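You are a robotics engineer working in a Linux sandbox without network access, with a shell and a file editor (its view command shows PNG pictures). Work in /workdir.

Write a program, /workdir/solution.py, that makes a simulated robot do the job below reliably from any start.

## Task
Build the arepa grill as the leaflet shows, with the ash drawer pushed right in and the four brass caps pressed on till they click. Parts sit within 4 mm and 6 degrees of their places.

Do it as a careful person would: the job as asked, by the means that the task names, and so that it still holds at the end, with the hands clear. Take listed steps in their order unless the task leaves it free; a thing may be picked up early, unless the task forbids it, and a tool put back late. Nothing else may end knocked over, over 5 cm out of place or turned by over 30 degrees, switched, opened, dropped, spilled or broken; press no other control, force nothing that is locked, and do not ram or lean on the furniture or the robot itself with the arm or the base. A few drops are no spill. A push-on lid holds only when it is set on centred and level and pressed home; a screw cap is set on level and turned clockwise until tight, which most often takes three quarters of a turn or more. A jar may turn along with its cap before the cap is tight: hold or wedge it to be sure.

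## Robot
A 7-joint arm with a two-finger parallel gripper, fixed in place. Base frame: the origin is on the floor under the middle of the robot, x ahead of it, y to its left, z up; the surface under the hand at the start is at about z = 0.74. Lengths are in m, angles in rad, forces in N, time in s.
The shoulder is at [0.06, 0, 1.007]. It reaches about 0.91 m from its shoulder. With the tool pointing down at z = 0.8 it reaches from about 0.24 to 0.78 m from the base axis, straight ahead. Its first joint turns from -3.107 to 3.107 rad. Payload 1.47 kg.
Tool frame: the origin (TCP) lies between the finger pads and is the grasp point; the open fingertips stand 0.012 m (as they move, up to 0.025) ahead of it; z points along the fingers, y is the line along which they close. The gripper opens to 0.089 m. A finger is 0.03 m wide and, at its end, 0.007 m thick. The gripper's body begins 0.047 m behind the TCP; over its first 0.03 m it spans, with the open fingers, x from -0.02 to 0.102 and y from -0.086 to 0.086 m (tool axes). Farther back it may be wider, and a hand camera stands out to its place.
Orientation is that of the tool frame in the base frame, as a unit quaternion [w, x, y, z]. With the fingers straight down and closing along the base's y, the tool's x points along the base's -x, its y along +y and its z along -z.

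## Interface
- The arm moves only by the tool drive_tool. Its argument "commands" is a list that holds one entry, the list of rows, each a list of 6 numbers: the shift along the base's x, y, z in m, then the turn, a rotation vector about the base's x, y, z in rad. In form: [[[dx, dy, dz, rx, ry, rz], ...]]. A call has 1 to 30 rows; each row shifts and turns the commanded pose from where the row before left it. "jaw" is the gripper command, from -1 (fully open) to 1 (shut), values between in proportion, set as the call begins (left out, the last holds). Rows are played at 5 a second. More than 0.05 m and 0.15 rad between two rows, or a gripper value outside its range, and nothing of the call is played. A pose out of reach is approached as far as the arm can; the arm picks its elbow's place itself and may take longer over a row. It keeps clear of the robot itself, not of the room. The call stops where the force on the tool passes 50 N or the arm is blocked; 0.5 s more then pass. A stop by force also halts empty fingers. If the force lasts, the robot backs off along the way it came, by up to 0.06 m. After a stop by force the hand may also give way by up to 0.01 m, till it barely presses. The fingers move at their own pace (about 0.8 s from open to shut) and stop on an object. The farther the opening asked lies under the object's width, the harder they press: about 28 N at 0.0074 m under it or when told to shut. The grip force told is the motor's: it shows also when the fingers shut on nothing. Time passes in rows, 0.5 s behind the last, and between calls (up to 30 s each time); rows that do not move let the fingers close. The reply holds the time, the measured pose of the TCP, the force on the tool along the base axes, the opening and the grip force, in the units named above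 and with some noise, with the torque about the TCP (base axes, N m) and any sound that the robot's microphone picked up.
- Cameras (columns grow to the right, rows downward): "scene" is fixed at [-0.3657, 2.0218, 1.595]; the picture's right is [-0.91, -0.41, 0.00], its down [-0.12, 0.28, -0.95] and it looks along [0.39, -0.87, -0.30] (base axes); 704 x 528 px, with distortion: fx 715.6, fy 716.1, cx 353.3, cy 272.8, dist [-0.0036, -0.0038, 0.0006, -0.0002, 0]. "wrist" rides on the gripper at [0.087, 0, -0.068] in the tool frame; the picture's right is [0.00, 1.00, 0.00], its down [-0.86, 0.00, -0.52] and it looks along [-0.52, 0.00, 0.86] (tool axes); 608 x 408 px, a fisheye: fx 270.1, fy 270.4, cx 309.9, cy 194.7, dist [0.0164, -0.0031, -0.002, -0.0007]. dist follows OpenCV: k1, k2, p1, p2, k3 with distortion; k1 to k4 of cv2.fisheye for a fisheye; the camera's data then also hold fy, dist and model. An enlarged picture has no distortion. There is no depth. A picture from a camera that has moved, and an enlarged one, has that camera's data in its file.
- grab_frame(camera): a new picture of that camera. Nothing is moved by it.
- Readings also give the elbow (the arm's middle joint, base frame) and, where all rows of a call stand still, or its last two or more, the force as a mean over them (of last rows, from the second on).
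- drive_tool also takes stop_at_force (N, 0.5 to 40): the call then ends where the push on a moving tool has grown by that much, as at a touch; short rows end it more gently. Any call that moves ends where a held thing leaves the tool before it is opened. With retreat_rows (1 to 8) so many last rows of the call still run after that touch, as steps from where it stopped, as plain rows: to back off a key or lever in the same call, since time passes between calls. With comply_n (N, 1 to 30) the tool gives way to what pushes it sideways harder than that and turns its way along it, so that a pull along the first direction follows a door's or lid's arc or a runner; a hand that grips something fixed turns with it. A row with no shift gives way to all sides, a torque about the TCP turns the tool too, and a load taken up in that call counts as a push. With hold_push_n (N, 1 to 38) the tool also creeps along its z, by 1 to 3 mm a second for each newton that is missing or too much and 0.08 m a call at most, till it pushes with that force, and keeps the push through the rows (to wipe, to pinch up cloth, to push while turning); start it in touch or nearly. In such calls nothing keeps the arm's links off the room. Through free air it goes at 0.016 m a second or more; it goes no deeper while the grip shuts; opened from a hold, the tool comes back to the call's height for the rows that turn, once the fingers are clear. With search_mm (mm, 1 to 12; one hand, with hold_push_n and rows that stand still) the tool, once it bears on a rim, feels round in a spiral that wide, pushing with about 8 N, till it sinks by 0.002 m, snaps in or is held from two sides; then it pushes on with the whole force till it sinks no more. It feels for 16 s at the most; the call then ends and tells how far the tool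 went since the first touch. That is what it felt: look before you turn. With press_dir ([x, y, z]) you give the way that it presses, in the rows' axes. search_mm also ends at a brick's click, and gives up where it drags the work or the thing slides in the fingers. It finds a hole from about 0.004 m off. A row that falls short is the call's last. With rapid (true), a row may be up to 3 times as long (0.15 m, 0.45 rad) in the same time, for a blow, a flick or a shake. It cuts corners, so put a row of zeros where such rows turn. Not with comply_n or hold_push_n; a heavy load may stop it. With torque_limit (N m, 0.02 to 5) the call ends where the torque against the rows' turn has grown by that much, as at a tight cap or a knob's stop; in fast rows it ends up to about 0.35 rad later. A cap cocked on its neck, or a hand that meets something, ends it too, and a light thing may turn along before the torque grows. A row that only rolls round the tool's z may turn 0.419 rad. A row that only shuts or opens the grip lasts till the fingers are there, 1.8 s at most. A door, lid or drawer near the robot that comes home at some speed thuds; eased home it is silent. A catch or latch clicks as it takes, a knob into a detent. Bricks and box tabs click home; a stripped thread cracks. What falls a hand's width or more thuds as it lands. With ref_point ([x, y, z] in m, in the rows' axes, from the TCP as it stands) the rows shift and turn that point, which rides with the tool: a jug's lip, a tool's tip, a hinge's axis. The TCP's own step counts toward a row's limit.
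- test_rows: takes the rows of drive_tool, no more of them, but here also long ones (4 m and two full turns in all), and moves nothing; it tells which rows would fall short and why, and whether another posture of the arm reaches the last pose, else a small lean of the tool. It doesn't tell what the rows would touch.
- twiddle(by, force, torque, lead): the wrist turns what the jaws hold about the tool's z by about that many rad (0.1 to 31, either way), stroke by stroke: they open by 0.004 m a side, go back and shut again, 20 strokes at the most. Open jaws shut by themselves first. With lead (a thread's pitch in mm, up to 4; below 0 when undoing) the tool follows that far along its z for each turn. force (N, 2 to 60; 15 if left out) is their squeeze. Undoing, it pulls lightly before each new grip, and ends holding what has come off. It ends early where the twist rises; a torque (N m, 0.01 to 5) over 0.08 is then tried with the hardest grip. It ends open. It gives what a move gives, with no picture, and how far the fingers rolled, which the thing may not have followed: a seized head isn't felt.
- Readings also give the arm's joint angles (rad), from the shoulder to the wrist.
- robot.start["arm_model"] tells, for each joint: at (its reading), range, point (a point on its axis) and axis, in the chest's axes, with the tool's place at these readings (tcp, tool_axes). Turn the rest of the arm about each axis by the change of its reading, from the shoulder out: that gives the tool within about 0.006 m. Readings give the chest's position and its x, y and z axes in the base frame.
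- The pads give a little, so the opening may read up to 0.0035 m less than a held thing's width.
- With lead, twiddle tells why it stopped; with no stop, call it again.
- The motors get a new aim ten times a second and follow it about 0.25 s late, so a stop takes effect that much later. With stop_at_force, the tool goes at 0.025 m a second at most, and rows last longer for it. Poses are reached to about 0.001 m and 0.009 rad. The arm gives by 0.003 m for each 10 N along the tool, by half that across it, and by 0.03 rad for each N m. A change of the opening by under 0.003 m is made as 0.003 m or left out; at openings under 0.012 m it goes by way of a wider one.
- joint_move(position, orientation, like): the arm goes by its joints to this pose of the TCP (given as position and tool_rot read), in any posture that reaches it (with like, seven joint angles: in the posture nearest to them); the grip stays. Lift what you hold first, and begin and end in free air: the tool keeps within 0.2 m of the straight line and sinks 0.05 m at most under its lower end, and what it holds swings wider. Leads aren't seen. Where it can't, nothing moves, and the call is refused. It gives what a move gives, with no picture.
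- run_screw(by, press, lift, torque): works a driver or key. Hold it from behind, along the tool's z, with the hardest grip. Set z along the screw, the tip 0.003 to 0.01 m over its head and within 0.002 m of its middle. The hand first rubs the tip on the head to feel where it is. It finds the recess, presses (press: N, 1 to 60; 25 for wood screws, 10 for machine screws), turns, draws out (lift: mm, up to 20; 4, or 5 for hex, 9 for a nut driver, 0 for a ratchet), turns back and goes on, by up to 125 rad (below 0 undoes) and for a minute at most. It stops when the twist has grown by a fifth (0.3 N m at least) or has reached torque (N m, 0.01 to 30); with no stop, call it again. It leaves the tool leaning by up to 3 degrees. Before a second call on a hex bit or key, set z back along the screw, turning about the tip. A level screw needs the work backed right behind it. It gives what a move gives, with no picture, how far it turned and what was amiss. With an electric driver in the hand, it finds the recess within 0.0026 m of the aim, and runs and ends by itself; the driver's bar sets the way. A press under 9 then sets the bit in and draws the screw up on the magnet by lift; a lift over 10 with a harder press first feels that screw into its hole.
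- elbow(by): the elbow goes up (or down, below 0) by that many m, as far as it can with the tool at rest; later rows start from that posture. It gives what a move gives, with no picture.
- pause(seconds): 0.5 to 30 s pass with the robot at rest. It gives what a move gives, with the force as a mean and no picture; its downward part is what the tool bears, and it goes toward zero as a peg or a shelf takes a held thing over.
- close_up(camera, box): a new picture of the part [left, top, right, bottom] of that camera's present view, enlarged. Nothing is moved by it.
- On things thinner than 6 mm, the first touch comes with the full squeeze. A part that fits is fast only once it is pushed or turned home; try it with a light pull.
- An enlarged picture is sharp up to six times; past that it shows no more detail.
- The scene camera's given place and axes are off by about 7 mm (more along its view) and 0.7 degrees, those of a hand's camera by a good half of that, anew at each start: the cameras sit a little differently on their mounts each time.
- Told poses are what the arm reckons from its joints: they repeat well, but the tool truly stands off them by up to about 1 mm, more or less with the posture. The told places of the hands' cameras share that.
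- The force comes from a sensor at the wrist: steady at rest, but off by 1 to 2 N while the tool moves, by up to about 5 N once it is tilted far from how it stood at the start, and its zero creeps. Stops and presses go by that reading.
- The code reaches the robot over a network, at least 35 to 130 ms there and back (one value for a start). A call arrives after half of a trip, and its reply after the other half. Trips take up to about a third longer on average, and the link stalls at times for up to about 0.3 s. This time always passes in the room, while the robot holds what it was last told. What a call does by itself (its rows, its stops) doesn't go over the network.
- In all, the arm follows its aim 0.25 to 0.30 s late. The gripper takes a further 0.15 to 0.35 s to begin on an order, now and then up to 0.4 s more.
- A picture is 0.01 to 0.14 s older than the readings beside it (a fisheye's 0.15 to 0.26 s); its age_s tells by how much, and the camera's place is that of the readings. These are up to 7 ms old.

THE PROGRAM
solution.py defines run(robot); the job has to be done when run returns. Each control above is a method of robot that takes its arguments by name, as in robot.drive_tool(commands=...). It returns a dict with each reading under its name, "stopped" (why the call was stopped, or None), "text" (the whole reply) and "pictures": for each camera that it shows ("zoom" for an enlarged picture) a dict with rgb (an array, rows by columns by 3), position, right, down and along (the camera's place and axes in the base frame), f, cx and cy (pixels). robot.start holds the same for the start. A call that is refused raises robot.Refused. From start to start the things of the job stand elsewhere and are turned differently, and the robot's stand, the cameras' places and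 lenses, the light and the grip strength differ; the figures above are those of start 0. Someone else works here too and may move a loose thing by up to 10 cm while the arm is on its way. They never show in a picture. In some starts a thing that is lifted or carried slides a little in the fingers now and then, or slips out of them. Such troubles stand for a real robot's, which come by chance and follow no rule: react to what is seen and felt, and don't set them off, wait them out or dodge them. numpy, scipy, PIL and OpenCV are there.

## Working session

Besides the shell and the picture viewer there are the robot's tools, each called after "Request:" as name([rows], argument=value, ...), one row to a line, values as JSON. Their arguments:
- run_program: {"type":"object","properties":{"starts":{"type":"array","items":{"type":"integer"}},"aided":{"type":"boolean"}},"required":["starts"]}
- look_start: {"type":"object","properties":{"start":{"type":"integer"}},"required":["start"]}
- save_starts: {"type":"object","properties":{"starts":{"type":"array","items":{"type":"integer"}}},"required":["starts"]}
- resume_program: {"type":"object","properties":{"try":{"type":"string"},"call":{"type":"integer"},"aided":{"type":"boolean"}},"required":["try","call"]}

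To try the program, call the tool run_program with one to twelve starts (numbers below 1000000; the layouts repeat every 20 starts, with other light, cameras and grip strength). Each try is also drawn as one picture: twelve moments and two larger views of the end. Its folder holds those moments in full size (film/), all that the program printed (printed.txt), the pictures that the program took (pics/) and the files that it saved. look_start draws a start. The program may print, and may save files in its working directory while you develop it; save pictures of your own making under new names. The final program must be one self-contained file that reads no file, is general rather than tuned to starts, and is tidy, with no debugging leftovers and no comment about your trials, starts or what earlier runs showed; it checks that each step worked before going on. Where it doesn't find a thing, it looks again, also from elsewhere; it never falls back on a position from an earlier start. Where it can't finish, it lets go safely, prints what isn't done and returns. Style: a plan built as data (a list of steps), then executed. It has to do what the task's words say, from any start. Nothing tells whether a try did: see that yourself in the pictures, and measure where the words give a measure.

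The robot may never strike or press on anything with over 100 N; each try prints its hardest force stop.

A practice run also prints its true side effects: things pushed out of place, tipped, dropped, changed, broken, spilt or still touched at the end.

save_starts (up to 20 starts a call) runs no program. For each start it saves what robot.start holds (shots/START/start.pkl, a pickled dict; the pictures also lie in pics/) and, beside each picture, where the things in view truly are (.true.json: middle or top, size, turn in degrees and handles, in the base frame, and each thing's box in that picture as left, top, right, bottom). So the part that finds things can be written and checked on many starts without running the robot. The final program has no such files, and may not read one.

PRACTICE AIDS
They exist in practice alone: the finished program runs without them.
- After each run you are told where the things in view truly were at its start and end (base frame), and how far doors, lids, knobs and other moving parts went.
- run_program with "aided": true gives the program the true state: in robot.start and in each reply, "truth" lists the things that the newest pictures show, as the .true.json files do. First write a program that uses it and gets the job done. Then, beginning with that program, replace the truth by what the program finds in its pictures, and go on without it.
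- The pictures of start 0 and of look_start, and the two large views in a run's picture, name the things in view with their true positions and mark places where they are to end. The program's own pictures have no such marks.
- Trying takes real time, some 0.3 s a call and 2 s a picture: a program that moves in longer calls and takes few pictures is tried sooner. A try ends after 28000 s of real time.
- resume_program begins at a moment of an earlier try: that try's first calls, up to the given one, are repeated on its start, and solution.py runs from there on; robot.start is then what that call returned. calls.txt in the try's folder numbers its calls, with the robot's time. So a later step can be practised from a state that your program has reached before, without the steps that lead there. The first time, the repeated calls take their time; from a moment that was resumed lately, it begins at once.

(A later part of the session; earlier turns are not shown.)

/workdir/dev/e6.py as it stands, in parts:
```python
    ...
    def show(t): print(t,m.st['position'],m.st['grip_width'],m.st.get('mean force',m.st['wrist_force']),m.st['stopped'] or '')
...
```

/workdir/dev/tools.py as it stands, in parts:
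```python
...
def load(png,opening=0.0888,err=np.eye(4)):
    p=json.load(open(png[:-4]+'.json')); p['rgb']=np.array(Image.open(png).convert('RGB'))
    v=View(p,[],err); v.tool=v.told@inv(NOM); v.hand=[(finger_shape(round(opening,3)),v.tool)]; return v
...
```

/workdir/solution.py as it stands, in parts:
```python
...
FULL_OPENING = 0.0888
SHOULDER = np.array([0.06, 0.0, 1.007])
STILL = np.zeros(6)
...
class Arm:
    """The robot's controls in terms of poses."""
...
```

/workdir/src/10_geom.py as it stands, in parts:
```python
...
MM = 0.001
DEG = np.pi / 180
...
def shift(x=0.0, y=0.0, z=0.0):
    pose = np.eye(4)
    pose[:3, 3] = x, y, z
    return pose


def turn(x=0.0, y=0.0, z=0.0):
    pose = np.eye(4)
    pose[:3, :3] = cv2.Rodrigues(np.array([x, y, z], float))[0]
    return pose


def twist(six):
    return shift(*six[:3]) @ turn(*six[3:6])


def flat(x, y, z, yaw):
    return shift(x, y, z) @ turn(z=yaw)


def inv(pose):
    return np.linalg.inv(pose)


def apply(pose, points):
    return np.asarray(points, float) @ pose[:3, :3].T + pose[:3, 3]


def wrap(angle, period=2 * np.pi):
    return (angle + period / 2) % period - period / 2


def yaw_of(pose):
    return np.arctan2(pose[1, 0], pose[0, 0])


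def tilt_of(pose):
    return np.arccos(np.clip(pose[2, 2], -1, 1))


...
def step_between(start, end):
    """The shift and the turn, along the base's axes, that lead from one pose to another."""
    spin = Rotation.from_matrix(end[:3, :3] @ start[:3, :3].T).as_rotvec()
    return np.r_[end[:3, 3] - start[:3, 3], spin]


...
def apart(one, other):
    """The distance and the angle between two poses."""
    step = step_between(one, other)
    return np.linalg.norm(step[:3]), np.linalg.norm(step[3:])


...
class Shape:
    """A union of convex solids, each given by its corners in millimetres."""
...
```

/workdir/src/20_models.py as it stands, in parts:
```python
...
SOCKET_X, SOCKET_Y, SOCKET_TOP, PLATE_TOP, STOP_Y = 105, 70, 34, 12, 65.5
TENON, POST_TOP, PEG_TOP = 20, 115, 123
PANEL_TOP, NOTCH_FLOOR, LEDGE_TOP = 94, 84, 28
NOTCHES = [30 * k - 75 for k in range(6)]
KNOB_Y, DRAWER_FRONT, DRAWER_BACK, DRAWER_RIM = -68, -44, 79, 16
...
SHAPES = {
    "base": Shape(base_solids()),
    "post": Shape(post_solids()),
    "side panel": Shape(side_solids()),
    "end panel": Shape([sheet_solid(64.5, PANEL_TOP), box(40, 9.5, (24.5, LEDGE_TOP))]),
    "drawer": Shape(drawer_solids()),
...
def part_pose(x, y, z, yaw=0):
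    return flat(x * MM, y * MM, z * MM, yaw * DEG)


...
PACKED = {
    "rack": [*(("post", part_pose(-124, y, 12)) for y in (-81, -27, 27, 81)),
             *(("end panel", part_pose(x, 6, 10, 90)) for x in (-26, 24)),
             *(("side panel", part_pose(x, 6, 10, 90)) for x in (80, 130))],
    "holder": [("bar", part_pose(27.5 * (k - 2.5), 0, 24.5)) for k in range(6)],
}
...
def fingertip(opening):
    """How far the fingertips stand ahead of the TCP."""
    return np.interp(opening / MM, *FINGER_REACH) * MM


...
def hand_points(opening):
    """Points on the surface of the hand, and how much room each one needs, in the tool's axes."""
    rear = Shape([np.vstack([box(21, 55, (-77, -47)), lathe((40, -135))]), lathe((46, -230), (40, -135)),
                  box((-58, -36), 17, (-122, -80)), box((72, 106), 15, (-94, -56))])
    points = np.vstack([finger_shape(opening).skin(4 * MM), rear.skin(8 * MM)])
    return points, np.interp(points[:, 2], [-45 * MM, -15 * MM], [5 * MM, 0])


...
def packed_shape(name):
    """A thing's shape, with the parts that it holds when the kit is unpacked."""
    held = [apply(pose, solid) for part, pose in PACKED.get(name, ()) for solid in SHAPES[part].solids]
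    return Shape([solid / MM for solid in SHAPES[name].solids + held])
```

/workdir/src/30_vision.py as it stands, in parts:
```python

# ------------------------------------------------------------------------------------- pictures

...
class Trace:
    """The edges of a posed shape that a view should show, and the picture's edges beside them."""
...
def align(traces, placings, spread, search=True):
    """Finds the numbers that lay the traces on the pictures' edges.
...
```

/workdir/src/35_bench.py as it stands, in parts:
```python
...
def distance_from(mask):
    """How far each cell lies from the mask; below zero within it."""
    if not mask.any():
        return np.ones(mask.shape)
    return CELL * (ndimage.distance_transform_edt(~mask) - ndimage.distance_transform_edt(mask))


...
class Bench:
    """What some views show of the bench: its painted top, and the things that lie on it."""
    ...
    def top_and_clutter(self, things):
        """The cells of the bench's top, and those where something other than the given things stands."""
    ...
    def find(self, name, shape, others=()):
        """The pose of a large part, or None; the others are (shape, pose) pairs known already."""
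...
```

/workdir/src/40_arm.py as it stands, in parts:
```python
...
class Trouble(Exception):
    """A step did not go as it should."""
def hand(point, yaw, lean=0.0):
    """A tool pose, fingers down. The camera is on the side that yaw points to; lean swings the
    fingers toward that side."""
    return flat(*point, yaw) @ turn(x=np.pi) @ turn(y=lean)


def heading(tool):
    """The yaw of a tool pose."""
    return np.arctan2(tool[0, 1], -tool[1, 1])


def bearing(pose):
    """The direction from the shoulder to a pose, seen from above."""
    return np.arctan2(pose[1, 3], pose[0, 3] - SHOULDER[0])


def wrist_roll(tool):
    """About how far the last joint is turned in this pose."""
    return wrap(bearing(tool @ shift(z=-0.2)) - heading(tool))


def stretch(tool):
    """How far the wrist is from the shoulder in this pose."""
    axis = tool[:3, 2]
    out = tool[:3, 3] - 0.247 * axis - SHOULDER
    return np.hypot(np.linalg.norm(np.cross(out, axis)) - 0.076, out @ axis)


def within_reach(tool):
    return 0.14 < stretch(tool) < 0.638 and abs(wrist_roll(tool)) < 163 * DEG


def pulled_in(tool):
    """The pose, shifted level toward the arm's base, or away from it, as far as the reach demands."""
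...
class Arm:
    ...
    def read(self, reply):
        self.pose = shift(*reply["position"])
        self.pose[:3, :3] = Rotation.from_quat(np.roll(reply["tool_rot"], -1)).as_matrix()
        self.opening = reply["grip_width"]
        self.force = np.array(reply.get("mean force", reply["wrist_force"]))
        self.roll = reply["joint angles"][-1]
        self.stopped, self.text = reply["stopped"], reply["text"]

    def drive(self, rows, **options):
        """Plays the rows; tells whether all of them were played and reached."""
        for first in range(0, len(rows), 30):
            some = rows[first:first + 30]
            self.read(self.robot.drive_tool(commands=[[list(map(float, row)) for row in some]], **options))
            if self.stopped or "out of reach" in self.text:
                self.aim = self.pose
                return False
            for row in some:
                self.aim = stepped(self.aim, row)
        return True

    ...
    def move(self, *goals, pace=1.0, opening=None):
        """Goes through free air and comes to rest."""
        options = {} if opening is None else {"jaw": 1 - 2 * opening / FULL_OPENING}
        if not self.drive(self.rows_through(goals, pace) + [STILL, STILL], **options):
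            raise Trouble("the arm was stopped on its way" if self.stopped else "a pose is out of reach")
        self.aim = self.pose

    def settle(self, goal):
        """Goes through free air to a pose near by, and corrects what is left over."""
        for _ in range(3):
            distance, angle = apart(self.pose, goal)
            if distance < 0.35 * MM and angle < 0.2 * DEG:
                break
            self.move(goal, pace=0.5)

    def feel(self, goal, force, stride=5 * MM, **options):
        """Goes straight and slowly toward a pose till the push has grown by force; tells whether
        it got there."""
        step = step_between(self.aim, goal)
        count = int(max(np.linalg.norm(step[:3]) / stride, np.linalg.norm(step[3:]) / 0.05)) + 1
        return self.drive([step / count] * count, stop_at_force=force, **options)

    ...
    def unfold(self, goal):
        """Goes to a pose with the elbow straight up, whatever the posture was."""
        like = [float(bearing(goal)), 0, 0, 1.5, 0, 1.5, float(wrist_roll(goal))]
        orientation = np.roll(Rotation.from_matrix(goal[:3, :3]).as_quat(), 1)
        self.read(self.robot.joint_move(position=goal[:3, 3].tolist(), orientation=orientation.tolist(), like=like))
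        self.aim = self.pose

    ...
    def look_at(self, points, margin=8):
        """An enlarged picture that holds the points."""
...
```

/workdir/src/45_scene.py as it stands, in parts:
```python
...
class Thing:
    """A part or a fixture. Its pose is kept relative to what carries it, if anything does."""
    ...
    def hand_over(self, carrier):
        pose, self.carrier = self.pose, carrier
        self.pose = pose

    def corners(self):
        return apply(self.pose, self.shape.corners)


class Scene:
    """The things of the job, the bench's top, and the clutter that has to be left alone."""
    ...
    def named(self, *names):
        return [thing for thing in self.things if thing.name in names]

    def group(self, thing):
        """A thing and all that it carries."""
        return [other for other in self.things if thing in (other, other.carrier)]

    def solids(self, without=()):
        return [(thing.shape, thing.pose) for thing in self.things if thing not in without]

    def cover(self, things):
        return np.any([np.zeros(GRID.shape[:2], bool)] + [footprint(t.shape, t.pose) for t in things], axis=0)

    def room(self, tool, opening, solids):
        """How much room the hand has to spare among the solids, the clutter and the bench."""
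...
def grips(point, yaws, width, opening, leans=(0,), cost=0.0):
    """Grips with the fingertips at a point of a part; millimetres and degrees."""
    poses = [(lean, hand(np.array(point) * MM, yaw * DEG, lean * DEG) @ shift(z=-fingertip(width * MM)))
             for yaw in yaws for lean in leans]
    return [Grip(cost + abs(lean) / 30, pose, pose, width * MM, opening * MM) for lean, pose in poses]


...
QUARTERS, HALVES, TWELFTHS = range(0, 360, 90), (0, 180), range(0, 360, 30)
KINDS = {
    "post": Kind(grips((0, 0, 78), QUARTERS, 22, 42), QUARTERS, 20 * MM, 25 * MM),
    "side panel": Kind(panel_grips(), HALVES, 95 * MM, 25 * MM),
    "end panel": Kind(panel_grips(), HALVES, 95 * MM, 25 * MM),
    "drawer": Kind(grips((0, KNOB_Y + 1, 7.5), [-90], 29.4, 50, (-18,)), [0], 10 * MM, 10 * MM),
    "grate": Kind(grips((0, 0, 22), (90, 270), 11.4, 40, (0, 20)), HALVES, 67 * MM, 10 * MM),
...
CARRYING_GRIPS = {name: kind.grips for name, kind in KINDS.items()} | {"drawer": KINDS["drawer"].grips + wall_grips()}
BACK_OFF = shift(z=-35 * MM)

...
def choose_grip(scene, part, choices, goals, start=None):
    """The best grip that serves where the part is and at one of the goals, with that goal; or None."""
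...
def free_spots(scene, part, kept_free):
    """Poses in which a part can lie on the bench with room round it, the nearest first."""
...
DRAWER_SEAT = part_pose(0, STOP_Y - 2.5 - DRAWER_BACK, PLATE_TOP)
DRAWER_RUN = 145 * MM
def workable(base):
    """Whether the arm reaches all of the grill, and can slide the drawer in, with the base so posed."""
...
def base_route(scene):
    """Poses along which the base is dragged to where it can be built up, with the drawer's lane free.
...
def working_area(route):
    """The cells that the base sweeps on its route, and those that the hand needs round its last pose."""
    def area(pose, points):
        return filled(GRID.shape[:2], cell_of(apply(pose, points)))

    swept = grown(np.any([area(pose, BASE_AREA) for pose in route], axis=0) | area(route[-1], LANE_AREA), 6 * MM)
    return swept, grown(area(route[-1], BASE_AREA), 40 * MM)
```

```bash
cd /workdir && python - <<'E'
s=open('src/45_scene.py').read()
s=s.replace("BACK_OFF = shift(z=-35 * MM)","BACK_OFF = shift(z=-58 * MM)")
s=s.replace('''    def solids(self, without=()):''','''    def group_shape(self, thing):
        return joined([(other.shape, inv(thing.pose) @ other.pose) for other in self.group(thing)])

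    def solids(self, without=()):''')
open('src/45_scene.py','w').write(s)
s=open('src/10_geom.py').read()
s+='''

def joined(things):
    """One shape made of several (shape, pose) pairs."""
    return Shape([apply(pose, solid) / MM for shape, pose in things for solid in shape.solids])
'''
open('src/10_geom.py','w').write(s)
s=open('src/20_models.py').read()
a=s.index('    held = [apply(pose, solid)')
s=s[:a]+'''    return joined([(SHAPES[name], np.eye(4)), *((SHAPES[part], pose) for part, pose in PACKED.get(name, ()))])
'''
open('src/20_models.py','w').write(s)
s=open('src/30_vision.py').read()
s+='''

def fit_mount(views, shape, pose):
    """How the camera truly sits on the hand, from views of one flat-lying thing from several sides.

    Returns the mount's error, the thing's pose, and how well the poorest view bears them out.
    """
    error, spread = np.eye(4), np.r_[4 * MM, 4 * MM, 5 * MM, np.full(3, 0.4 * DEG), 3 * MM, 3 * MM, 0.7 * DEG]
    for scale in (1.0, 0.3, 0.3):
        for view in views:
            view.pose = view.told @ error
        traces = [Trace(view, shape, pose, ()) for view in views]

        def placings(numbers):
            return [inv(view.told @ error @ twist(numbers)) @ pose @ flat(*numbers[6:8], 0, numbers[8]) for view in views]

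        numbers, borne = align(traces, placings, scale * spread)
        error, pose = error @ twist(numbers), pose @ flat(*numbers[6:8], 0, numbers[8])
    shares = np.split(borne, np.cumsum([len(trace.local) for trace in traces])[:-1])
    return error, pose, min(share.mean() for share in shares)
'''
open('src/30_vision.py','w').write(s)
E
cat > src/50_job.py <<'E'

# -------------------------------------------------------------------------------------- the job

BENCH_HEIGHT = 0.74
CRUISE = 0.165
LYING = [5 * MM, 5 * MM, 0, 0, 0, 2.5 * DEG]
STANDING = [3 * MM, 3 * MM, 0.3 * MM, 1.2 * DEG, 0.7 * DEG, 1.5 * DEG]
IN_HAND = [2.5 * MM, 0.7 * MM, 2 * MM, 0.7 * DEG, 2.5 * DEG, 0.7 * DEG]
SEEN = 0.42


class Builder:
    """Carries out the steps of the plan."""

    def __init__(self, robot):
        self.arm, self.scene = Arm(robot), Scene(BENCH_HEIGHT)
        self.base = self.held = self.held_by = None
        self.chosen = {}

    # ------------------------------------------------------------------------------ getting about

    def raised(self, tool):
        """The pose, lifted till the hand and its load clear everything of the kit."""
        points = hand_points(round(self.arm.opening, 3))[0]
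        if self.held:
            points = np.vstack([points, apply(self.held.local, self.held.shape.corners)])
        return pulled_in(shift(z=max(self.scene.height + CRUISE - apply(tool, points)[:, 2].min(), 0)) @ tool)

    def travel(self, goal, opening=None):
        """Rises, crosses the bench, and comes down to a pose."""
        if opening is not None and abs(opening - self.arm.opening) > 2 * MM:
            self.arm.move(self.raised(self.arm.aim))
        self.arm.move(self.raised(self.arm.aim), self.raised(goal), goal, opening=opening)

    def vantage(self, thing, height=0.2):
        """A pose from which the camera looks straight down on a thing."""
        out = bearing(thing.pose)
        return pulled_in(hand(apply(flat(*thing.pose[:2, 3], self.scene.height, out), [-0.07, 0, height]), out, CAMERA_SLANT))

    # ------------------------------------------------------------------------------------ looking

    def look(self, points=None):
        view = self.arm.look() if points is None else self.arm.look_at(points)
        if self.held and points is None:
            view.hand.append((self.held.shape, self.held.pose))
        return view

    def sight(self, thing, view, spread, pivot=None):
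        """Fits a thing, with all that it carries, to a view; tells whether it is there."""
        found = fit(self.scene.group_shape(thing), thing.pose, [view], spread,
                    self.scene.solids(without=self.scene.group(thing)), pivot)
        if found.support > SEEN:
            thing.pose = found.pose
        return found.support > SEEN

    def inspect(self, thing):
        """Takes a close look at a thing from above."""
        self.travel(self.vantage(thing, 0.22), FULL_OPENING)
        view = self.look(np.vstack([other.corners() for other in self.scene.group(thing)]))
        if not self.sight(thing, view, 1.5 * np.array(LYING)):
            raise Trouble(f"the {thing.name} is not where it was")

    def scan(self):
        """Views of the whole bench from above."""
        stations = [hand((0.52, y, self.scene.height + 0.37), 0, CAMERA_SLANT) for y in np.linspace(0.44, -0.44, 5)]
        views = []
        for station in stations if self.arm.pose[1, 3] > 0 else stations[::-1]:
            self.travel(station, FULL_OPENING)
            views.append(self.look())
        return views

    def get_ready(self):
        arm = self.arm
        arm.move(pulled_in(shift(z=max(self.scene.height + 0.35 - arm.pose[2, 3], 0)) @ arm.pose))
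        arm.unfold(hand((0.45, arm.pose[1, 3], self.scene.height + 0.37), 0))

    def calibrate(self, base):
        """Learns how the camera sits on the hand, and, by touch, how high the bench is."""
        arm, scene, views = self.arm, self.scene, []
        out = bearing(base.pose)
        for yaw, lean in ((-90 * DEG, 0), (0, 0), (90 * DEG, 0), (0, CAMERA_SLANT)):
            spot = apply(flat(*base.pose[:3, 3], out + yaw), [-0.02 - 0.04 * lean, 0, 0.22 - 0.05 * lean])
            self.travel(pulled_in(hand(spot, out + yaw, lean)), FULL_OPENING)
            views.append(arm.look_at(base.corners(), margin=14))
        _, base.pose, support = fit_mount(views, base.shape, base.pose)
        if support < SEEN:
            raise Trouble("the base is not where it was")
        touch = hand(apply(base.pose, [0, 0, PLATE_TOP * MM + fingertip(0)]), out)
        self.travel(shift(z=40 * MM) @ touch, 0.0)
        untouched = arm.feel(shift(z=-7 * MM) @ touch, 4, stride=2.5 * MM)
        error = arm.pose[2, 3] - touch[2, 3]
        arm.move(shift(z=40 * MM) @ touch)
        if untouched or abs(error) > 6 * MM:
            raise Trouble("the base was not felt where it was seen")
        scene.height += error
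        arm.mount_error, base.pose, _ = fit_mount(views, base.shape, shift(z=error) @ base.pose)

    def survey(self):
        """Finds all the parts, and what else is on the bench."""
        scene = self.scene = Scene(self.scene.height)
        views = self.scan()
        pose = Bench(views, scene.height).find("base", SHAPES["base"])
        if pose is None:
            raise Trouble("the base was not found")
        self.base = Thing("base", pose)
        self.calibrate(self.base)
        scene.things.append(self.base)
        for view in views:
            view.pose = view.told @ self.arm.mount_error
        bench = Bench(views, scene.height)
        for name in ("rack", "holder", "grate", "drawer"):
            pose = bench.find(name, packed_shape(name), scene.solids())
            if pose is None:
                raise Trouble(f"the {name} was not found")
            thing = Thing(name, pose)
            scene.things += [thing, *(Thing(part, pose @ place, thing) for part, place in PACKED.get(name, ()))]
        caps = [pose for pose in bench.caps(scene.solids()) if np.linalg.norm(pose[:2, 3] - SHOULDER[:2]) < 0.85][:4]
        if len(caps) < 4:
            raise Trouble("not all the caps were found")
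        scene.things += [Thing("cap", pose) for pose in caps]
        top, clutter = bench.top_and_clutter(scene.solids())
        scene.to_edge, scene.to_clutter = distance_from(~top), distance_from(clutter)
        for thing in scene.named("rack", "grate", "holder"):
            self.inspect(thing)

    # ------------------------------------------------------------------------ taking and leaving

    def close_on(self, tool, width):
        """Brings the open fingers from just behind a pose to it, and shuts them on a thing that wide."""
        arm = self.arm
        arm.settle(tool @ BACK_OFF)
        if not arm.feel(tool, 8):
            arm.move(tool @ BACK_OFF, pace=0.4)
            raise Trouble("the fingers met something")
        opening = arm.opening
        arm.grip(0)
        if not width - 4 * MM < arm.opening < width + 4 * MM:
            self.open_and_leave(opening)
            raise Trouble("the fingers did not close on the part")

    def open_and_leave(self, opening):
        self.arm.grip(opening)
        self.arm.move(pulled_in(self.arm.aim @ BACK_OFF), pace=0.4)

    def take(self, part, grip):
        arm = self.arm
        self.travel(part.pose @ grip.strain @ BACK_OFF, grip.opening)
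        if not self.sight(part, self.look(part.corners()), LYING if part.carrier is None else STANDING):
            raise Trouble(f"the {part.name} is not where it was")
        self.close_on(part.pose @ grip.strain, grip.width)
        part.carrier, part.local = arm, inv(grip.pose)
        self.held, self.held_by = part, grip
        if not arm.feel(shift(z=KINDS[part.name].lift) @ arm.aim, 30):
            raise Trouble(f"the {part.name} did not come free")

    def let_go(self, carrier=None):
        self.held.hand_over(carrier)
        self.held = None
        self.open_and_leave(self.held_by.opening)

    def holding(self, pose):
        """The tool's pose that gives the held part this pose."""
        return pose @ inv(self.held.local)

    def check_hold(self, view):
        if not self.sight(self.held, view, IN_HAND, pivot=inv(self.held.local)):
            raise Trouble(f"the {self.held.name} is not seen in the fingers")

    def put_down(self, spot):
        """Lays the held part on the bench."""
        part = self.held
        self.travel(self.holding(shift(z=30 * MM) @ spot))
        self.arm.feel(self.holding(shift(z=-4 * MM) @ spot), 4)
        self.let_go()
        part.pose = spot

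    def set_aside(self, part, kept_free, suits=lambda spot: True):
        """Moves a loose part to a free spot that suits."""
        for spot in free_spots(self.scene, part, kept_free)[:400]:
            choice = suits(spot) and choose_grip(self.scene, part, CARRYING_GRIPS[part.name], [spot])
            if choice:
                self.take(part, choice[0])
                self.put_down(spot)
                return
        raise Trouble(f"there is no place for the {part.name}")

    # ----------------------------------------------------------------------------------- the base

    def drag(self, route):
        """Draws the base along a route by its back stop, as far as the wrist's roll allows."""
        arm, base, options = self.arm, self.base, []
        for grip in grips((0, STOP_Y, PLATE_TOP + 4), (0, 180), 5, 26):
            if self.scene.room(base.pose @ grip.pose, grip.opening, self.scene.solids()) > 0:
                options.append((len(list(itertools.takewhile(lambda pose: within_reach(pose @ grip.pose), route))), grip))
        count, grip = max(options, key=lambda option: option[0], default=(0, None))
        if count < 2:
            raise Trouble("the base cannot be gripped")
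        self.travel(base.pose @ grip.pose @ BACK_OFF, grip.opening)
        if not self.sight(base, self.look(base.corners()), LYING):
            raise Trouble("the base is not where it was")
        self.close_on(base.pose @ grip.pose, grip.width)
        tools = [arm.aim] + [shift(z=2 * MM) @ pose @ grip.pose for pose in route[1:count]]
        arm.drive([step_between(*pair) / 2 for pair in zip(tools, tools[1:]) for _ in range(2)] + [STILL], stop_at_force=35)
        tool = arm.pose @ inv(grip.pose)
        base.pose = flat(*tool[:2, 3], self.scene.height, yaw_of(tool))
        self.open_and_leave(grip.opening)
        self.inspect(base)

    def place_base(self):
        """Brings the base to where the arm can work all round it, and clears the drawer's lane."""
        scene = self.scene
        for _ in range(8):
            route = base_route(scene)
            distance, angle = apart(route[0], route[-1])
            arrived = distance < 12 * MM and angle < 7 * DEG and workable(self.base.pose)
            swept, beside = working_area([self.base.pose] if arrived else route)
            for part in scene.named("grate", "cap"):
                if (scene.cover([part]) & (swept | beside if part.name == "cap" else swept)).any():
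                    self.set_aside(part, swept | beside)
            if arrived:
                return
            self.drag(route)
        raise Trouble("the base could not be brought into place")

    # ---------------------------------------------------------------------------- fitting a part

    def line_up(self, seat, above):
        """Carries the held part to a pose above its seat, and sights it and the grill there."""
        part, base = self.held, self.base
        self.travel(self.holding(base.pose @ above))
        around = np.vstack([apply(base.pose @ seat, part.shape.corners), part.corners()])
        view = self.look(np.vstack([around + 25 * MM * np.array(side) for side in ((1, 1, 0), (-1, -1, 0), (1, -1, 0), (-1, 1, 0))]))
        self.check_hold(view)
        if not self.sight(base, view, 0.5 * np.array(LYING), pivot=shift(*seat[:3, 3])):
            raise Trouble("the base is not where it was")

    def short_of(self, seat):
        """How far the held part still is from its seat, along the base's axes."""
        return (inv(self.base.pose) @ self.held.pose)[:3, 3] - seat[:3, 3]

    def lower_in(self, seat):
        arm, entry = self.arm, KINDS[self.held.name].entry

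        def at(height):
            return self.holding(self.base.pose @ shift(z=height) @ seat)

        self.line_up(seat, shift(z=entry + 20 * MM) @ seat)
        arm.settle(at(entry + 12 * MM))
        arm.feel(at(-5 * MM), 10, stride=4 * MM)
        if self.short_of(seat)[2] > 2.5 * MM:
            arm.feel(shift(z=entry + 20 * MM - self.short_of(seat)[2]) @ arm.aim, 30)
            raise Trouble(f"the {self.held.name} did not go down")
        self.let_go(self.base)

    def slide_in(self, seat):
        arm = self.arm

        def at(out, height):
            return self.holding(self.base.pose @ shift(y=-out, z=height) @ seat)

        self.line_up(seat, shift(y=-DRAWER_RUN, z=30 * MM) @ seat)
        arm.settle(at(DRAWER_RUN, 15 * MM))
        arm.feel(at(DRAWER_RUN, 1 * MM), 4)
        arm.feel(at(-5 * MM, 1 * MM), 12)
        if self.short_of(seat)[1] < -3 * MM:
            arm.feel(at(DRAWER_RUN, 2 * MM), 30)
            raise Trouble("the drawer did not go in")
        self.let_go(self.base)

    def press_on(self, seat):
        arm, entry = self.arm, KINDS[self.held.name].entry

        def at(height):
            return self.holding(self.base.pose @ shift(z=height) @ seat)

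        self.line_up(seat, shift(z=entry + 20 * MM) @ seat)
        arm.settle(at(entry + 8 * MM))
        arm.feel(at(-10 * MM), 10, stride=2 * MM)
        self.let_go(self.base)
        top = hand(apply(self.base.pose @ seat, [0, 0, 18 * MM + fingertip(0)]), heading(arm.aim))
        arm.move(shift(z=20 * MM) @ top, opening=0.0)
        arm.feel(shift(z=-20 * MM) @ top, 40, stride=2 * MM)
        arm.move(top @ BACK_OFF, opening=0.05)

    def next_part(self, name):
        """The nearest part of that name that is not yet in the grill."""
        spare = [part for part in self.scene.named(name) if part.carrier is not self.base]
        return min(spare, key=lambda part: np.linalg.norm(part.pose[:2, 3] - SHOULDER[:2]))

    def mount(self, name, seat, way):
        scene, kind = self.scene, KINDS[name]
        part = self.held or self.next_part(name)
        seats = [seat @ turn(z=angle * DEG) for angle in kind.turns]
        if not self.held:
            goals = [self.base.pose @ seat for seat in seats]
            if not choose_grip(scene, part, kind.grips, goals):
                swept, beside = working_area([self.base.pose])
                self.set_aside(part, swept | beside, lambda spot: choose_grip(scene, part, kind.grips, goals, spot))
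            choice = choose_grip(scene, part, kind.grips, goals)
            if not choice:
                raise Trouble(f"there is no grip for the {name}")
            self.take(part, choice[0])
            self.seat = inv(self.base.pose) @ choice[1]
        way(self, self.seat)
        part.local = self.seat
        view = self.look(part.corners())
        if not self.sight(part, view, STANDING):
            raise Trouble(f"the {name} is not seen in its place")
        part.local = self.seat

    def withdraw(self):
        self.arm.move(self.raised(self.arm.aim))
        self.travel(self.vantage(self.base, 0.3), FULL_OPENING)
        self.look(np.vstack([other.corners() for other in self.scene.group(self.base)]))


Step = namedtuple("Step", "title action arguments", defaults=[()])
POST_FOOT = SOCKET_TOP - TENON
CORNERS = [(x, y) for y in (SOCKET_Y, -SOCKET_Y) for x in (-SOCKET_X, SOCKET_X)]


def mounting(name, places, way):
    return [Step(f"{name} {number} of {len(places)}", Builder.mount, (name, part_pose(*place), way))
            for number, place in enumerate(places, 1)]


PLAN = [
    Step("unfolding the arm", Builder.get_ready),
    Step("finding the parts", Builder.survey),
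    Step("base", Builder.place_base),
    *mounting("post", [(x, y, POST_FOOT) for x, y in CORNERS], Builder.lower_in),
    *mounting("side panel", [(0, y, SOCKET_TOP) for y in (SOCKET_Y, -SOCKET_Y)], Builder.lower_in),
    *mounting("end panel", [(x, 0, SOCKET_TOP, 90) for x in (-SOCKET_X, SOCKET_X)], Builder.lower_in),
    *mounting("drawer", [(0, STOP_Y - 2.5 - DRAWER_BACK, PLATE_TOP)], Builder.slide_in),
    *mounting("grate", [(0, 0, SOCKET_TOP + LEDGE_TOP)], Builder.lower_in),
    *mounting("bar", [(x, 0, SOCKET_TOP + NOTCH_FLOOR + 5) for x in NOTCHES], Builder.lower_in),
    *mounting("cap", [(x, y, POST_FOOT + POST_TOP) for x, y in CORNERS], Builder.press_on),
    Step("withdrawing", Builder.withdraw),
]


def run(robot):
    builder = Builder(robot)
    for number, step in enumerate(PLAN):
        for _ in range(2):
            try:
                step.action(builder, *step.arguments)
                break
            except Trouble as trouble:
                print(f"{step.title}: {trouble}")
        else:
            print("Not done:", ", ".join(step.title for step in PLAN[number:]))
            return
E
cat > dev/spy.py <<'E'

# ---- development only: logging
import pickle as _pk, time as _time
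_S={'n':0,'robot':None,'fits':[],'calls':0,'clock':0,'truth':None}
def _f(a,k=1000,d=1): return '['+' '.join(f'{x*k:.{d}f}' for x in a)+']'
_read0=Arm.read
def _read(self,reply):
    _read0(self,reply); _S['clock']=reply.get('clock',0)
    extra={k:v for k,v in reply.items() if 'sound' in k or 'heard' in k}
    if reply.get('stopped') or extra or 'out of reach' in reply['text']:
        print(f"    c{_S['calls']} t{_S['clock']:.0f} at {_f(reply['position'])} F{_f(self.force,1)} w{self.opening*1000:.1f} STOP:{reply.get('stopped')} {extra or ''}",'OUT OF REACH' if 'out of reach' in reply['text'] else '')
    new=set(reply)-_S.setdefault('keys',set(reply))
    if new: print('    new keys',{k:reply[k] for k in new if k!='pictures'}); _S['keys']|=new
Arm.read=_read
class _Robot:
    def __init__(s,r): s._r=r; s.start=r.start; s.Refused=r.Refused
    def __getattr__(s,n):
        f=getattr(s._r,n)
        def g(**k):
            _S['calls']+=1; r=f(**k)
            if 'truth' in r: _S['truth']=r['truth']
            open('texts.txt','a').write(f"--{_S['calls']} {n} { {a:b for a,b in k.items() if a!='commands'} }\n{r['text']}\n")
            return r
        return g
_sight0=Builder.sight
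def _sight(self,thing,view,spread,pivot=None,**k):
    before=thing.pose; res={}
    global fit
    f0=fit
    def f1(*a,**kk):
        r=f0(*a,**kk); res['r']=r; res['a']=a; return r
    fit=f1
    try: ok=_sight0(self,thing,view,spread,pivot,**k)
    finally: fit=f0
    r=res['r']; P=np.eye(4) if pivot is None else pivot
    d=step_between(np.eye(4),inv(before@P)@r.pose@P); _S['n']+=1
    tr=''
    if _S['truth']:
        c=apply(r.pose,thing.shape.middle); key={'side panel':'notched','end panel':'ledged'}.get(thing.name,thing.name)
        ts=[t for t in _S['truth'] if key in t['name']]
        if ts:
            t=min(ts,key=lambda t:np.linalg.norm(c-t['centre'])); tr=f" vs truth {_f(c-t['centre'])} yaw {wrap(yaw_of(r.pose)/DEG-t['yaw'],90):.1f} tilt {t['tilt']}"
    print(f"  s{_S['n']} c{_S['calls']} {thing.name}{' (held)' if thing is self.held else ''} sup {r.support:.2f}/{r.samples} d{_f(d[:3])}{_f(d[3:],1/DEG)}{tr}")
    a=res['a']
    _pk.dump(dict(name=thing.name,rgb=view.rgb,focal=view.focal,centre=view.centre,fisheye=view.fisheye,pose=view.pose,told=view.told,tool=self.arm.pose,opening=self.arm.opening,
        before=before,after=r.pose,spread=spread,pivot=pivot,group=[(t.name,inv(thing.pose)@t.pose) for t in self.scene.group(thing)],
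        others=[(t.name,t.pose) for t in self.scene.things if t not in self.scene.group(thing)]),open(f"s{_S['n']:03d}.pkl",'wb'))
    return ok
Builder.sight=_sight
def _wrap(cls,name,show):
    f=getattr(cls,name)
    def g(self,*a,**k):
        show(self,*a); return f(self,*a,**k)
    setattr(cls,name,g)
_wrap(Builder,'take',lambda s,p,g:print(f"  take {p.name} {_f(p.pose[:3,3])} cost {g.cost:.1f} lean {tilt_of(g.pose@turn(x=np.pi))/DEG:.0f} strain {apart(g.pose,g.strain)[1]/DEG:.0f} stretch {stretch(p.pose@g.strain):.3f} roll {wrist_roll(p.pose@g.strain)/DEG:.0f}"))
_wrap(Builder,'drag',lambda s,r:print(f"  drag {len(r)} from {_f(r[0][:2,3])} {yaw_of(r[0])/DEG:.0f} to {_f(r[-1][:2,3])} {yaw_of(r[-1])/DEG:.0f}"))
_wrap(Builder,'let_go',lambda s,*a:print(f"  let go at {_f((inv(s.base.pose)@s.held.pose)[:3,3])} F{_f(s.arm.force,1)} w{s.arm.opening*1000:.1f}"))
_wrap(Builder,'place_base',lambda s:print(f"  height {s.scene.height:.4f} mount {_f(s.arm.mount_error[:3,3])}"))
def _titled(step):
    def g(b,*a):
        print(f"== {step.title} c{_S['calls']} t{_S['clock']:.0f} cpu{_time.process_time():.0f}")
        _pk.dump(dict(height=b.scene.height,err=b.arm.mount_error,things=[(t.name,t.pose,None if t.carrier is None else 'arm' if t.carrier is b.arm else b.scene.things.index(t.carrier)) for t in b.scene.things],
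            edge=b.scene.to_edge.astype(np.float16),clutter=b.scene.to_clutter.astype(np.float16)),open(f"state_{_S['calls']:04d}.pkl",'wb'))
        return getattr(b,step.action.__name__)(*a)
    return step._replace(action=g)
PLAN=[_titled(s) for s in PLAN]
_run0=run
def run(robot):
    _run0(_Robot(robot)); print(f"END c{_S['calls']} t{_S['clock']:.0f} cpu{_time.process_time():.0f}")
E
cat > dev/t4.py <<'E'
# grips for all layouts from truth
exec(open('dev/tools.py').read())
import time
for s in range(20):
    seen={}
    for c in ('scene','wrist'):
        for t in json.load(open(f'shots/{s}/pics/000_{c}.true.json'))['things']: seen[(t['name'],tuple(t['centre']))]=t
    by={}
    for t in seen.values(): by.setdefault(t['name'].split()[-1],[]).append(t)
    sc=Scene(.74); p=max(by['post'],key=lambda t:t['centre'][1])['centre']
    rack=Thing('rack',flat(p[0]+.124,p[1]-.081,.74,0)); sc.things=[rack]+[Thing(m,rack.pose@L,rack) for m,L in PACKED['rack'] if m!='post']
    B=Thing('base',flat(.6,p[1]-.36,.74,-80*DEG)); sc.things+=[B]+[Thing('post',B.pose@part_pose(x,y,14),B) for x,y in CORNERS]
    d=by['drawer'][0]; D=Thing('drawer',flat(*d['centre'][:2],.74,d['yaw']*DEG)); sc.things.append(D)
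    line=f'{s} '; t0=time.time()
    for st in PLAN[7:11]:
        n,seat,_=st.arguments; part=min([x for x in sc.named(n) if x.carrier is rack],key=lambda x:x.pose[0,3])
        ch=choose_grip(sc,part,KINDS[n].grips,[B.pose@seat@turn(z=a*DEG) for a in HALVES])
        if not ch: line+=' NONE'; continue
        g=ch[0]; line+=f" | lean {tilt_of(g.pose@turn(x=np.pi))/DEG:.0f} x{g.pose[0,3]*1e3:.0f} z{g.pose[2,3]*1e3:.0f} st {apart(g.pose,g.strain)[1]/DEG:.0f}"
        part.hand_over(B); part.pose=ch[1]
    goal=[B.pose@DRAWER_SEAT]
    ch=choose_grip(sc,D,KINDS['drawer'].grips,goal); line+=f' || direct {bool(ch)} workable {workable(B.pose)}'
    ch=choose_grip(sc,D,CARRYING_GRIPS['drawer'],[flat(.45,-.3,.74,a*DEG) for a in TWELFTHS])
    if ch: g=ch[0]; line+=f" lean {tilt_of(g.pose@turn(x=np.pi))/DEG:.0f} cost {g.cost:.1f} {(g.pose[:3,3]*1e3).round()}"
    print(line,'%.1f'%(time.time()-t0))
E
python dev/t4.py
```

```text
0  | lean 0 x0 z87 st 0 | lean 0 x0 z87 st 2 | lean 0 x0 z87 st 0 | lean 0 x0 z87 st 0 || direct False workable False lean 35 cost 1.7 [-74.  16.  33.] 0.3
1  | lean 0 x0 z87 st 0 | lean 0 x0 z87 st 2 | lean 0 x0 z87 st 0 | lean 0 x0 z87 st 0 || direct False workable False lean 48 cost 2.1 [74. 20. 32.] 0.1
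2  | lean 0 x0 z87 st 0 | lean 0 x0 z87 st 0 | lean 0 x0 z87 st 0 | lean 0 x0 z87 st 0 || direct True workable False lean 18 cost 0.6 [  0. -75.  31.] 0.3
3  | lean 0 x0 z87 st 0 | lean 0 x0 z87 st 0 | lean 0 x0 z87 st 0 | lean 0 x0 z87 st 0 || direct False workable False lean 48 cost 2.1 [-74.   8.  32.] 0.1
4  | lean 0 x0 z87 st 0 | lean 0 x0 z87 st 0 | lean 0 x0 z87 st 0 | lean 0 x0 z87 st 0 || direct False workable False lean 20 cost 1.2 [-74.  18.  33.] 0.1
5  | lean 0 x0 z87 st 0 | lean 0 x0 z87 st 0 | lean 0 x0 z87 st 0 | lean 0 x0 z87 st 0 || direct False workable False lean 35 cost 1.7 [ 2. 78. 33.] 0.1
6  | lean 0 x0 z87 st 0 | lean 0 x0 z87 st 0 | lean 0 x0 z87 st 0 | lean 0 x0 z87 st 0 || direct False workable False lean 0 cost 0.5 [12. 78. 29.] 0.1
7  | lean 0 x0 z87 st 0 | lean 0 x0 z87 st 0 | lean 0 x0 z87 st 0 | lean 0 x0 z87 st 0 || direct False workable False lean 35 cost 1.7 [-74.  12.  33.] 0.1
8  | lean 0 x0 z87 st 0 | lean 0 x0 z87 st 0 | lean 0 x0 z87 st 0 | lean 0 x0 z87 st 0 || direct False workable False lean 48 cost 2.1 [-6. 78. 32.] 0.1
9  | lean 0 x0 z87 st 2 | lean 25 x0 z92 st 3 | lean 0 x0 z87 st 0 | lean 0 x0 z87 st 0 || direct False workable False lean 35 cost 1.7 [ 2. 78. 33.] 0.1
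10  | lean 0 x0 z87 st 0 | lean 25 x0 z92 st 0 | lean 0 x0 z87 st 0 | lean 0 x0 z87 st 0 || direct False workable False lean 0 cost 0.5 [74.  2. 29.] 0.1
11  | lean 0 x0 z87 st 0 | lean 0 x0 z87 st 2 | lean 0 x0 z87 st 0 | lean 0 x0 z87 st 0 || direct False workable False lean 35 cost 1.7 [74. 16. 33.] 0.1
12  | lean 0 x0 z87 st 0 | lean 0 x0 z87 st 0 | lean 0 x0 z87 st 0 | lean 0 x0 z87 st 0 || direct False workable False lean 35 cost 1.7 [74. 16. 33.] 0.1
13  | lean 25 x0 z92 st 0 | lean 45 x0 z96 st 5 | lean 0 x0 z87 st 0 | lean 0 x0 z87 st 0 || direct False workable False lean 48 cost 2.1 [ 6. 78. 32.] 0.1
14  | lean 0 x0 z87 st 0 | lean 0 x0 z87 st 0 | lean 0 x0 z87 st 0 | lean 0 x0 z87 st 0 || direct False workable False lean 35 cost 1.7 [-2. 78. 33.] 0.1
15  | lean 45 x0 z96 st 0 | lean 45 x-25 z96 st 11 | lean 0 x0 z87 st 0 | lean 25 x0 z92 st 0 || direct False workable False lean 35 cost 3.3 [ 44. -43.  33.] 0.1
16  | lean 0 x0 z87 st 0 | lean 0 x0 z87 st 0 | lean 0 x0 z87 st 0 | lean 0 x0 z87 st 0 || direct False workable False lean 20 cost 1.2 [74. 10. 33.] 0.1
17  | lean 0 x0 z87 st 0 | lean 0 x0 z87 st 0 | lean 0 x0 z87 st 0 | lean 0 x0 z87 st 0 || direct False workable False lean 18 cost 0.6 [  0. -75.  31.] 0.1
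18  | lean 25 x0 z92 st 0 | lean 45 x0 z96 st 5 | lean 0 x0 z87 st 0 | lean 0 x0 z87 st 0 || direct False workable False lean 48 cost 2.1 [-74.   8.  32.] 0.1
19  | lean 0 x0 z87 st 0 | lean 0 x0 z87 st 2 | lean 0 x0 z87 st 0 | lean 0 x0 z87 st 0 || direct False workable False lean 20 cost 1.2 [74. 10. 33.] 0.1
```

```bash
cd /workdir && cat > mk.sh <<'E'
#!/bin/sh
# ./mk.sh -> dev build with logging; ./mk.sh final -> clean build
cd /workdir; if [ "$1" = final ]; then cat src/*.py > solution.py; else cat src/*.py dev/spy.py $1 > solution.py; fi; python -m py_compile solution.py
E
chmod +x mk.sh && ./mk.sh
```

```text
(no output)
```

Request:
run_program(starts=[4], aided=true)

```text
start 4: the program ran to its end; ended at 490 s after 247 calls; force stops 0; side effects: ag drawer is still touched; picture: runs/010_start4/film.png
truly, at the start (base frame, m): grill base middle [0.575, -0.02, 0.757], turned -86.0 degrees; grooved corner post middle [0.385, 0.34, 0.813], turned -90.0 degrees; grooved corner post middle [0.385, 0.286, 0.813], turned -90.0 degrees; grooved corner post middle [0.385, 0.232, 0.813], turned -90.0 degrees; grooved corner post middle [0.385, 0.178, 0.813], turned -90.0 degrees; notched side panel middle [0.639, 0.265, 0.797], turned -90.0 degrees; ledged end panel middle [0.534, 0.265, 0.797], turned -90.0 degrees; notched side panel middle [0.589, 0.265, 0.797], turned -90.0 degrees; ledged end panel middle [0.481, 0.265, 0.797], turned -90.0 degrees; ash drawer middle [0.679, -0.445, 0.749], turned -123.0 degrees; charcoal grate middle [0.58, -0.254, 0.762], turned 4.0 degrees; grill bar middle [0.349, -0.418, 0.765], turned 0.0 degrees; grill bar middle [0.377, -0.418, 0.765], turned 0.0 degrees; grill bar middle [0.403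, -0.418, 0.765], turned 0.0 degrees; grill bar middle [0.431, -0.418, 0.765], turned 0.0 degrees; grill bar middle [0.459, -0.418, 0.765], turned 0.0 degrees
truly, at the end (base frame, m): grill base middle [0.515, -0.033, 0.757], turned -62.0 degrees; grooved corner post middle [0.503, -0.158, 0.815], turned 118.0 degrees; grooved corner post middle [0.403, 0.027, 0.815], turned -62.0 degrees; grooved corner post middle [0.626, -0.092, 0.815], turned -152.0 degrees; grooved corner post middle [0.527, 0.093, 0.815], turned -62.0 degrees; notched side panel middle [0.453, -0.065, 0.821], turned 118.0 degrees; ledged end panel middle [0.565, -0.125, 0.821], turned -152.0 degrees; notched side panel middle [0.576, 0.001, 0.821], turned 118.0 degrees; ledged end panel middle [0.466, 0.06, 0.821], turned -152.0 degrees; ash drawer middle [0.374, -0.109, 0.79], turned -62.0 degrees; charcoal grate middle [0.58, -0.254, 0.762], turned 4.0 degrees; grill bar middle [0.349, -0.418, 0.765], turned 0.0 degrees; grill bar middle [0.377, -0.418, 0.765], turned 0.0 degrees; grill bar middle [0.403, -0.418, 0.765], turned 0.0 degrees; grill bar middle [0.431, -0.418, 0.765], turned 0.0 degrees; grill bar middle [0.459, -0.418, 0.765], turned 0.0 degrees
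ow 29: the force on the tool changed by as much as was asked; the commanded pose now lies on the row's line, as far along as the tool got  
  let go at [-104.8 0.4 33.4] F[-0.4 0.0 -2.4] w2.9
  s36 c203 end panel sup 0.84/186 d[-0.9 -0.2 0.2][-0.1 -0.2 0.2] vs truth [-3.1 -0.5 -1.3] yaw 0.5 tilt 0
== end panel 2 of 2 c203 t401 cpu25
  take end panel [531.6 264.2 748.5] cost 0.0 lean 0 strain 0 stretch 0.471 roll -61
  s37 c205 end panel sup 0.88/190 d[0.7 -1.3 0.4][-0.9 0.2 0.2] vs truth [-1.9 -0.0 -1.1] yaw 0.1 tilt 1
  s38 c213 end panel (held) sup 0.91/99 d[-0.2 0.2 -1.9][-0.2 -0.3 -0.0] vs truth [-1.6 0.2 0.5] yaw 0.4 tilt 1
  s39 c213 base sup 0.65/548 d[-1.0 0.2 0.0][0.0 0.0 0.2] vs truth [-2.1 1.5 2.5] yaw 0.4 tilt 0
    c217 t429 at [563.0 -124.0 859.6] F[0.7 -0.7 -2.4] w2.9 STOP:stopped in row 29: the force on the tool changed by as much as was asked; the commanded pose now lies on the row's line, as far along as the tool got  
  let go at [105.1 -0.2 36.3] F[0.7 -0.7 -2.4] w2.9
  s40 c220 end panel sup 0.92/186 d[-0.5 -0.1 -0.1][0.3 -0.2 -0.2] vs truth [-2.6 0.5 -1.6] yaw 0.2 tilt 0
== drawer 1 of 1 c220 t432 cpu26
  take drawer [679.3 -444.1 738.5] cost 1.2 lean 20 strain 0 stretch 0.632 roll -9
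  s41 c222 drawer sup 0.66/351 d[0.4 0.2 0.0][0.0 0.0 -0.1] vs truth [0.5 0.3 -1.7] yaw 0.1 tilt 0
    c230 t453 at [536.7 -444.3 771.8] F[0.7 0.5 -2.5] w2.9 STOP:stopped in row 7: the force on the tool changed by as much as was asked; the commanded pose now lies on the row's line, as far along as the tool got  
  let go at [397.9 -103.5 1.0] F[0.7 0.5 -2.5] w2.9
  take drawer [610.0 -430.0 738.5] cost 0.6 lean 18 strain 0 stretch 0.548 roll -115
  s42 c236 drawer sup 0.61/420 d[-3.0 3.6 0.0][0.0 0.0 -0.0] vs truth [0.9 0.0 -1.7] yaw 0.2 tilt 0
  s43 c245 drawer (held) sup 0.76/193 d[1.6 0.2 -2.6][-0.1 -0.9 0.3] vs truth [-2.7 0.9 -0.7] yaw 0.2 tilt 0
  s44 c245 base sup 0.00/0 d[0.0 -0.0 0.0][0.0 0.0 -0.0] vs truth [-2.1 1.5 2.5] yaw 0.4 tilt 0
drawer 1 of 1: the base is not where it was
== drawer 1 of 1 c245 t487 cpu27
  s45 c247 drawer (held) sup 0.75/189 d[-0.1 -0.7 0.6][-0.0 0.1 -0.1] vs truth [-2.5 1.2 -1.2] yaw 0.5 tilt 1
  s46 c247 base sup 0.00/0 d[0.0 -0.0 0.0][0.0 0.0 -0.0] vs truth [-2.1 1.5 2.5] yaw 0.4 tilt 0
drawer 1 of 1: the base is not where it was
Not done: drawer 1 of 1, grate 1 of 1, bar 1 of 6, bar 2 of 6, bar 3 of 6, bar 4 of 6, bar 5 of 6, bar 6 of 6, cap 1 of 4, cap 2 of 4, cap 3 of 4, cap 4 of 4, withdrawing
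END c247 t490 cpu27
```

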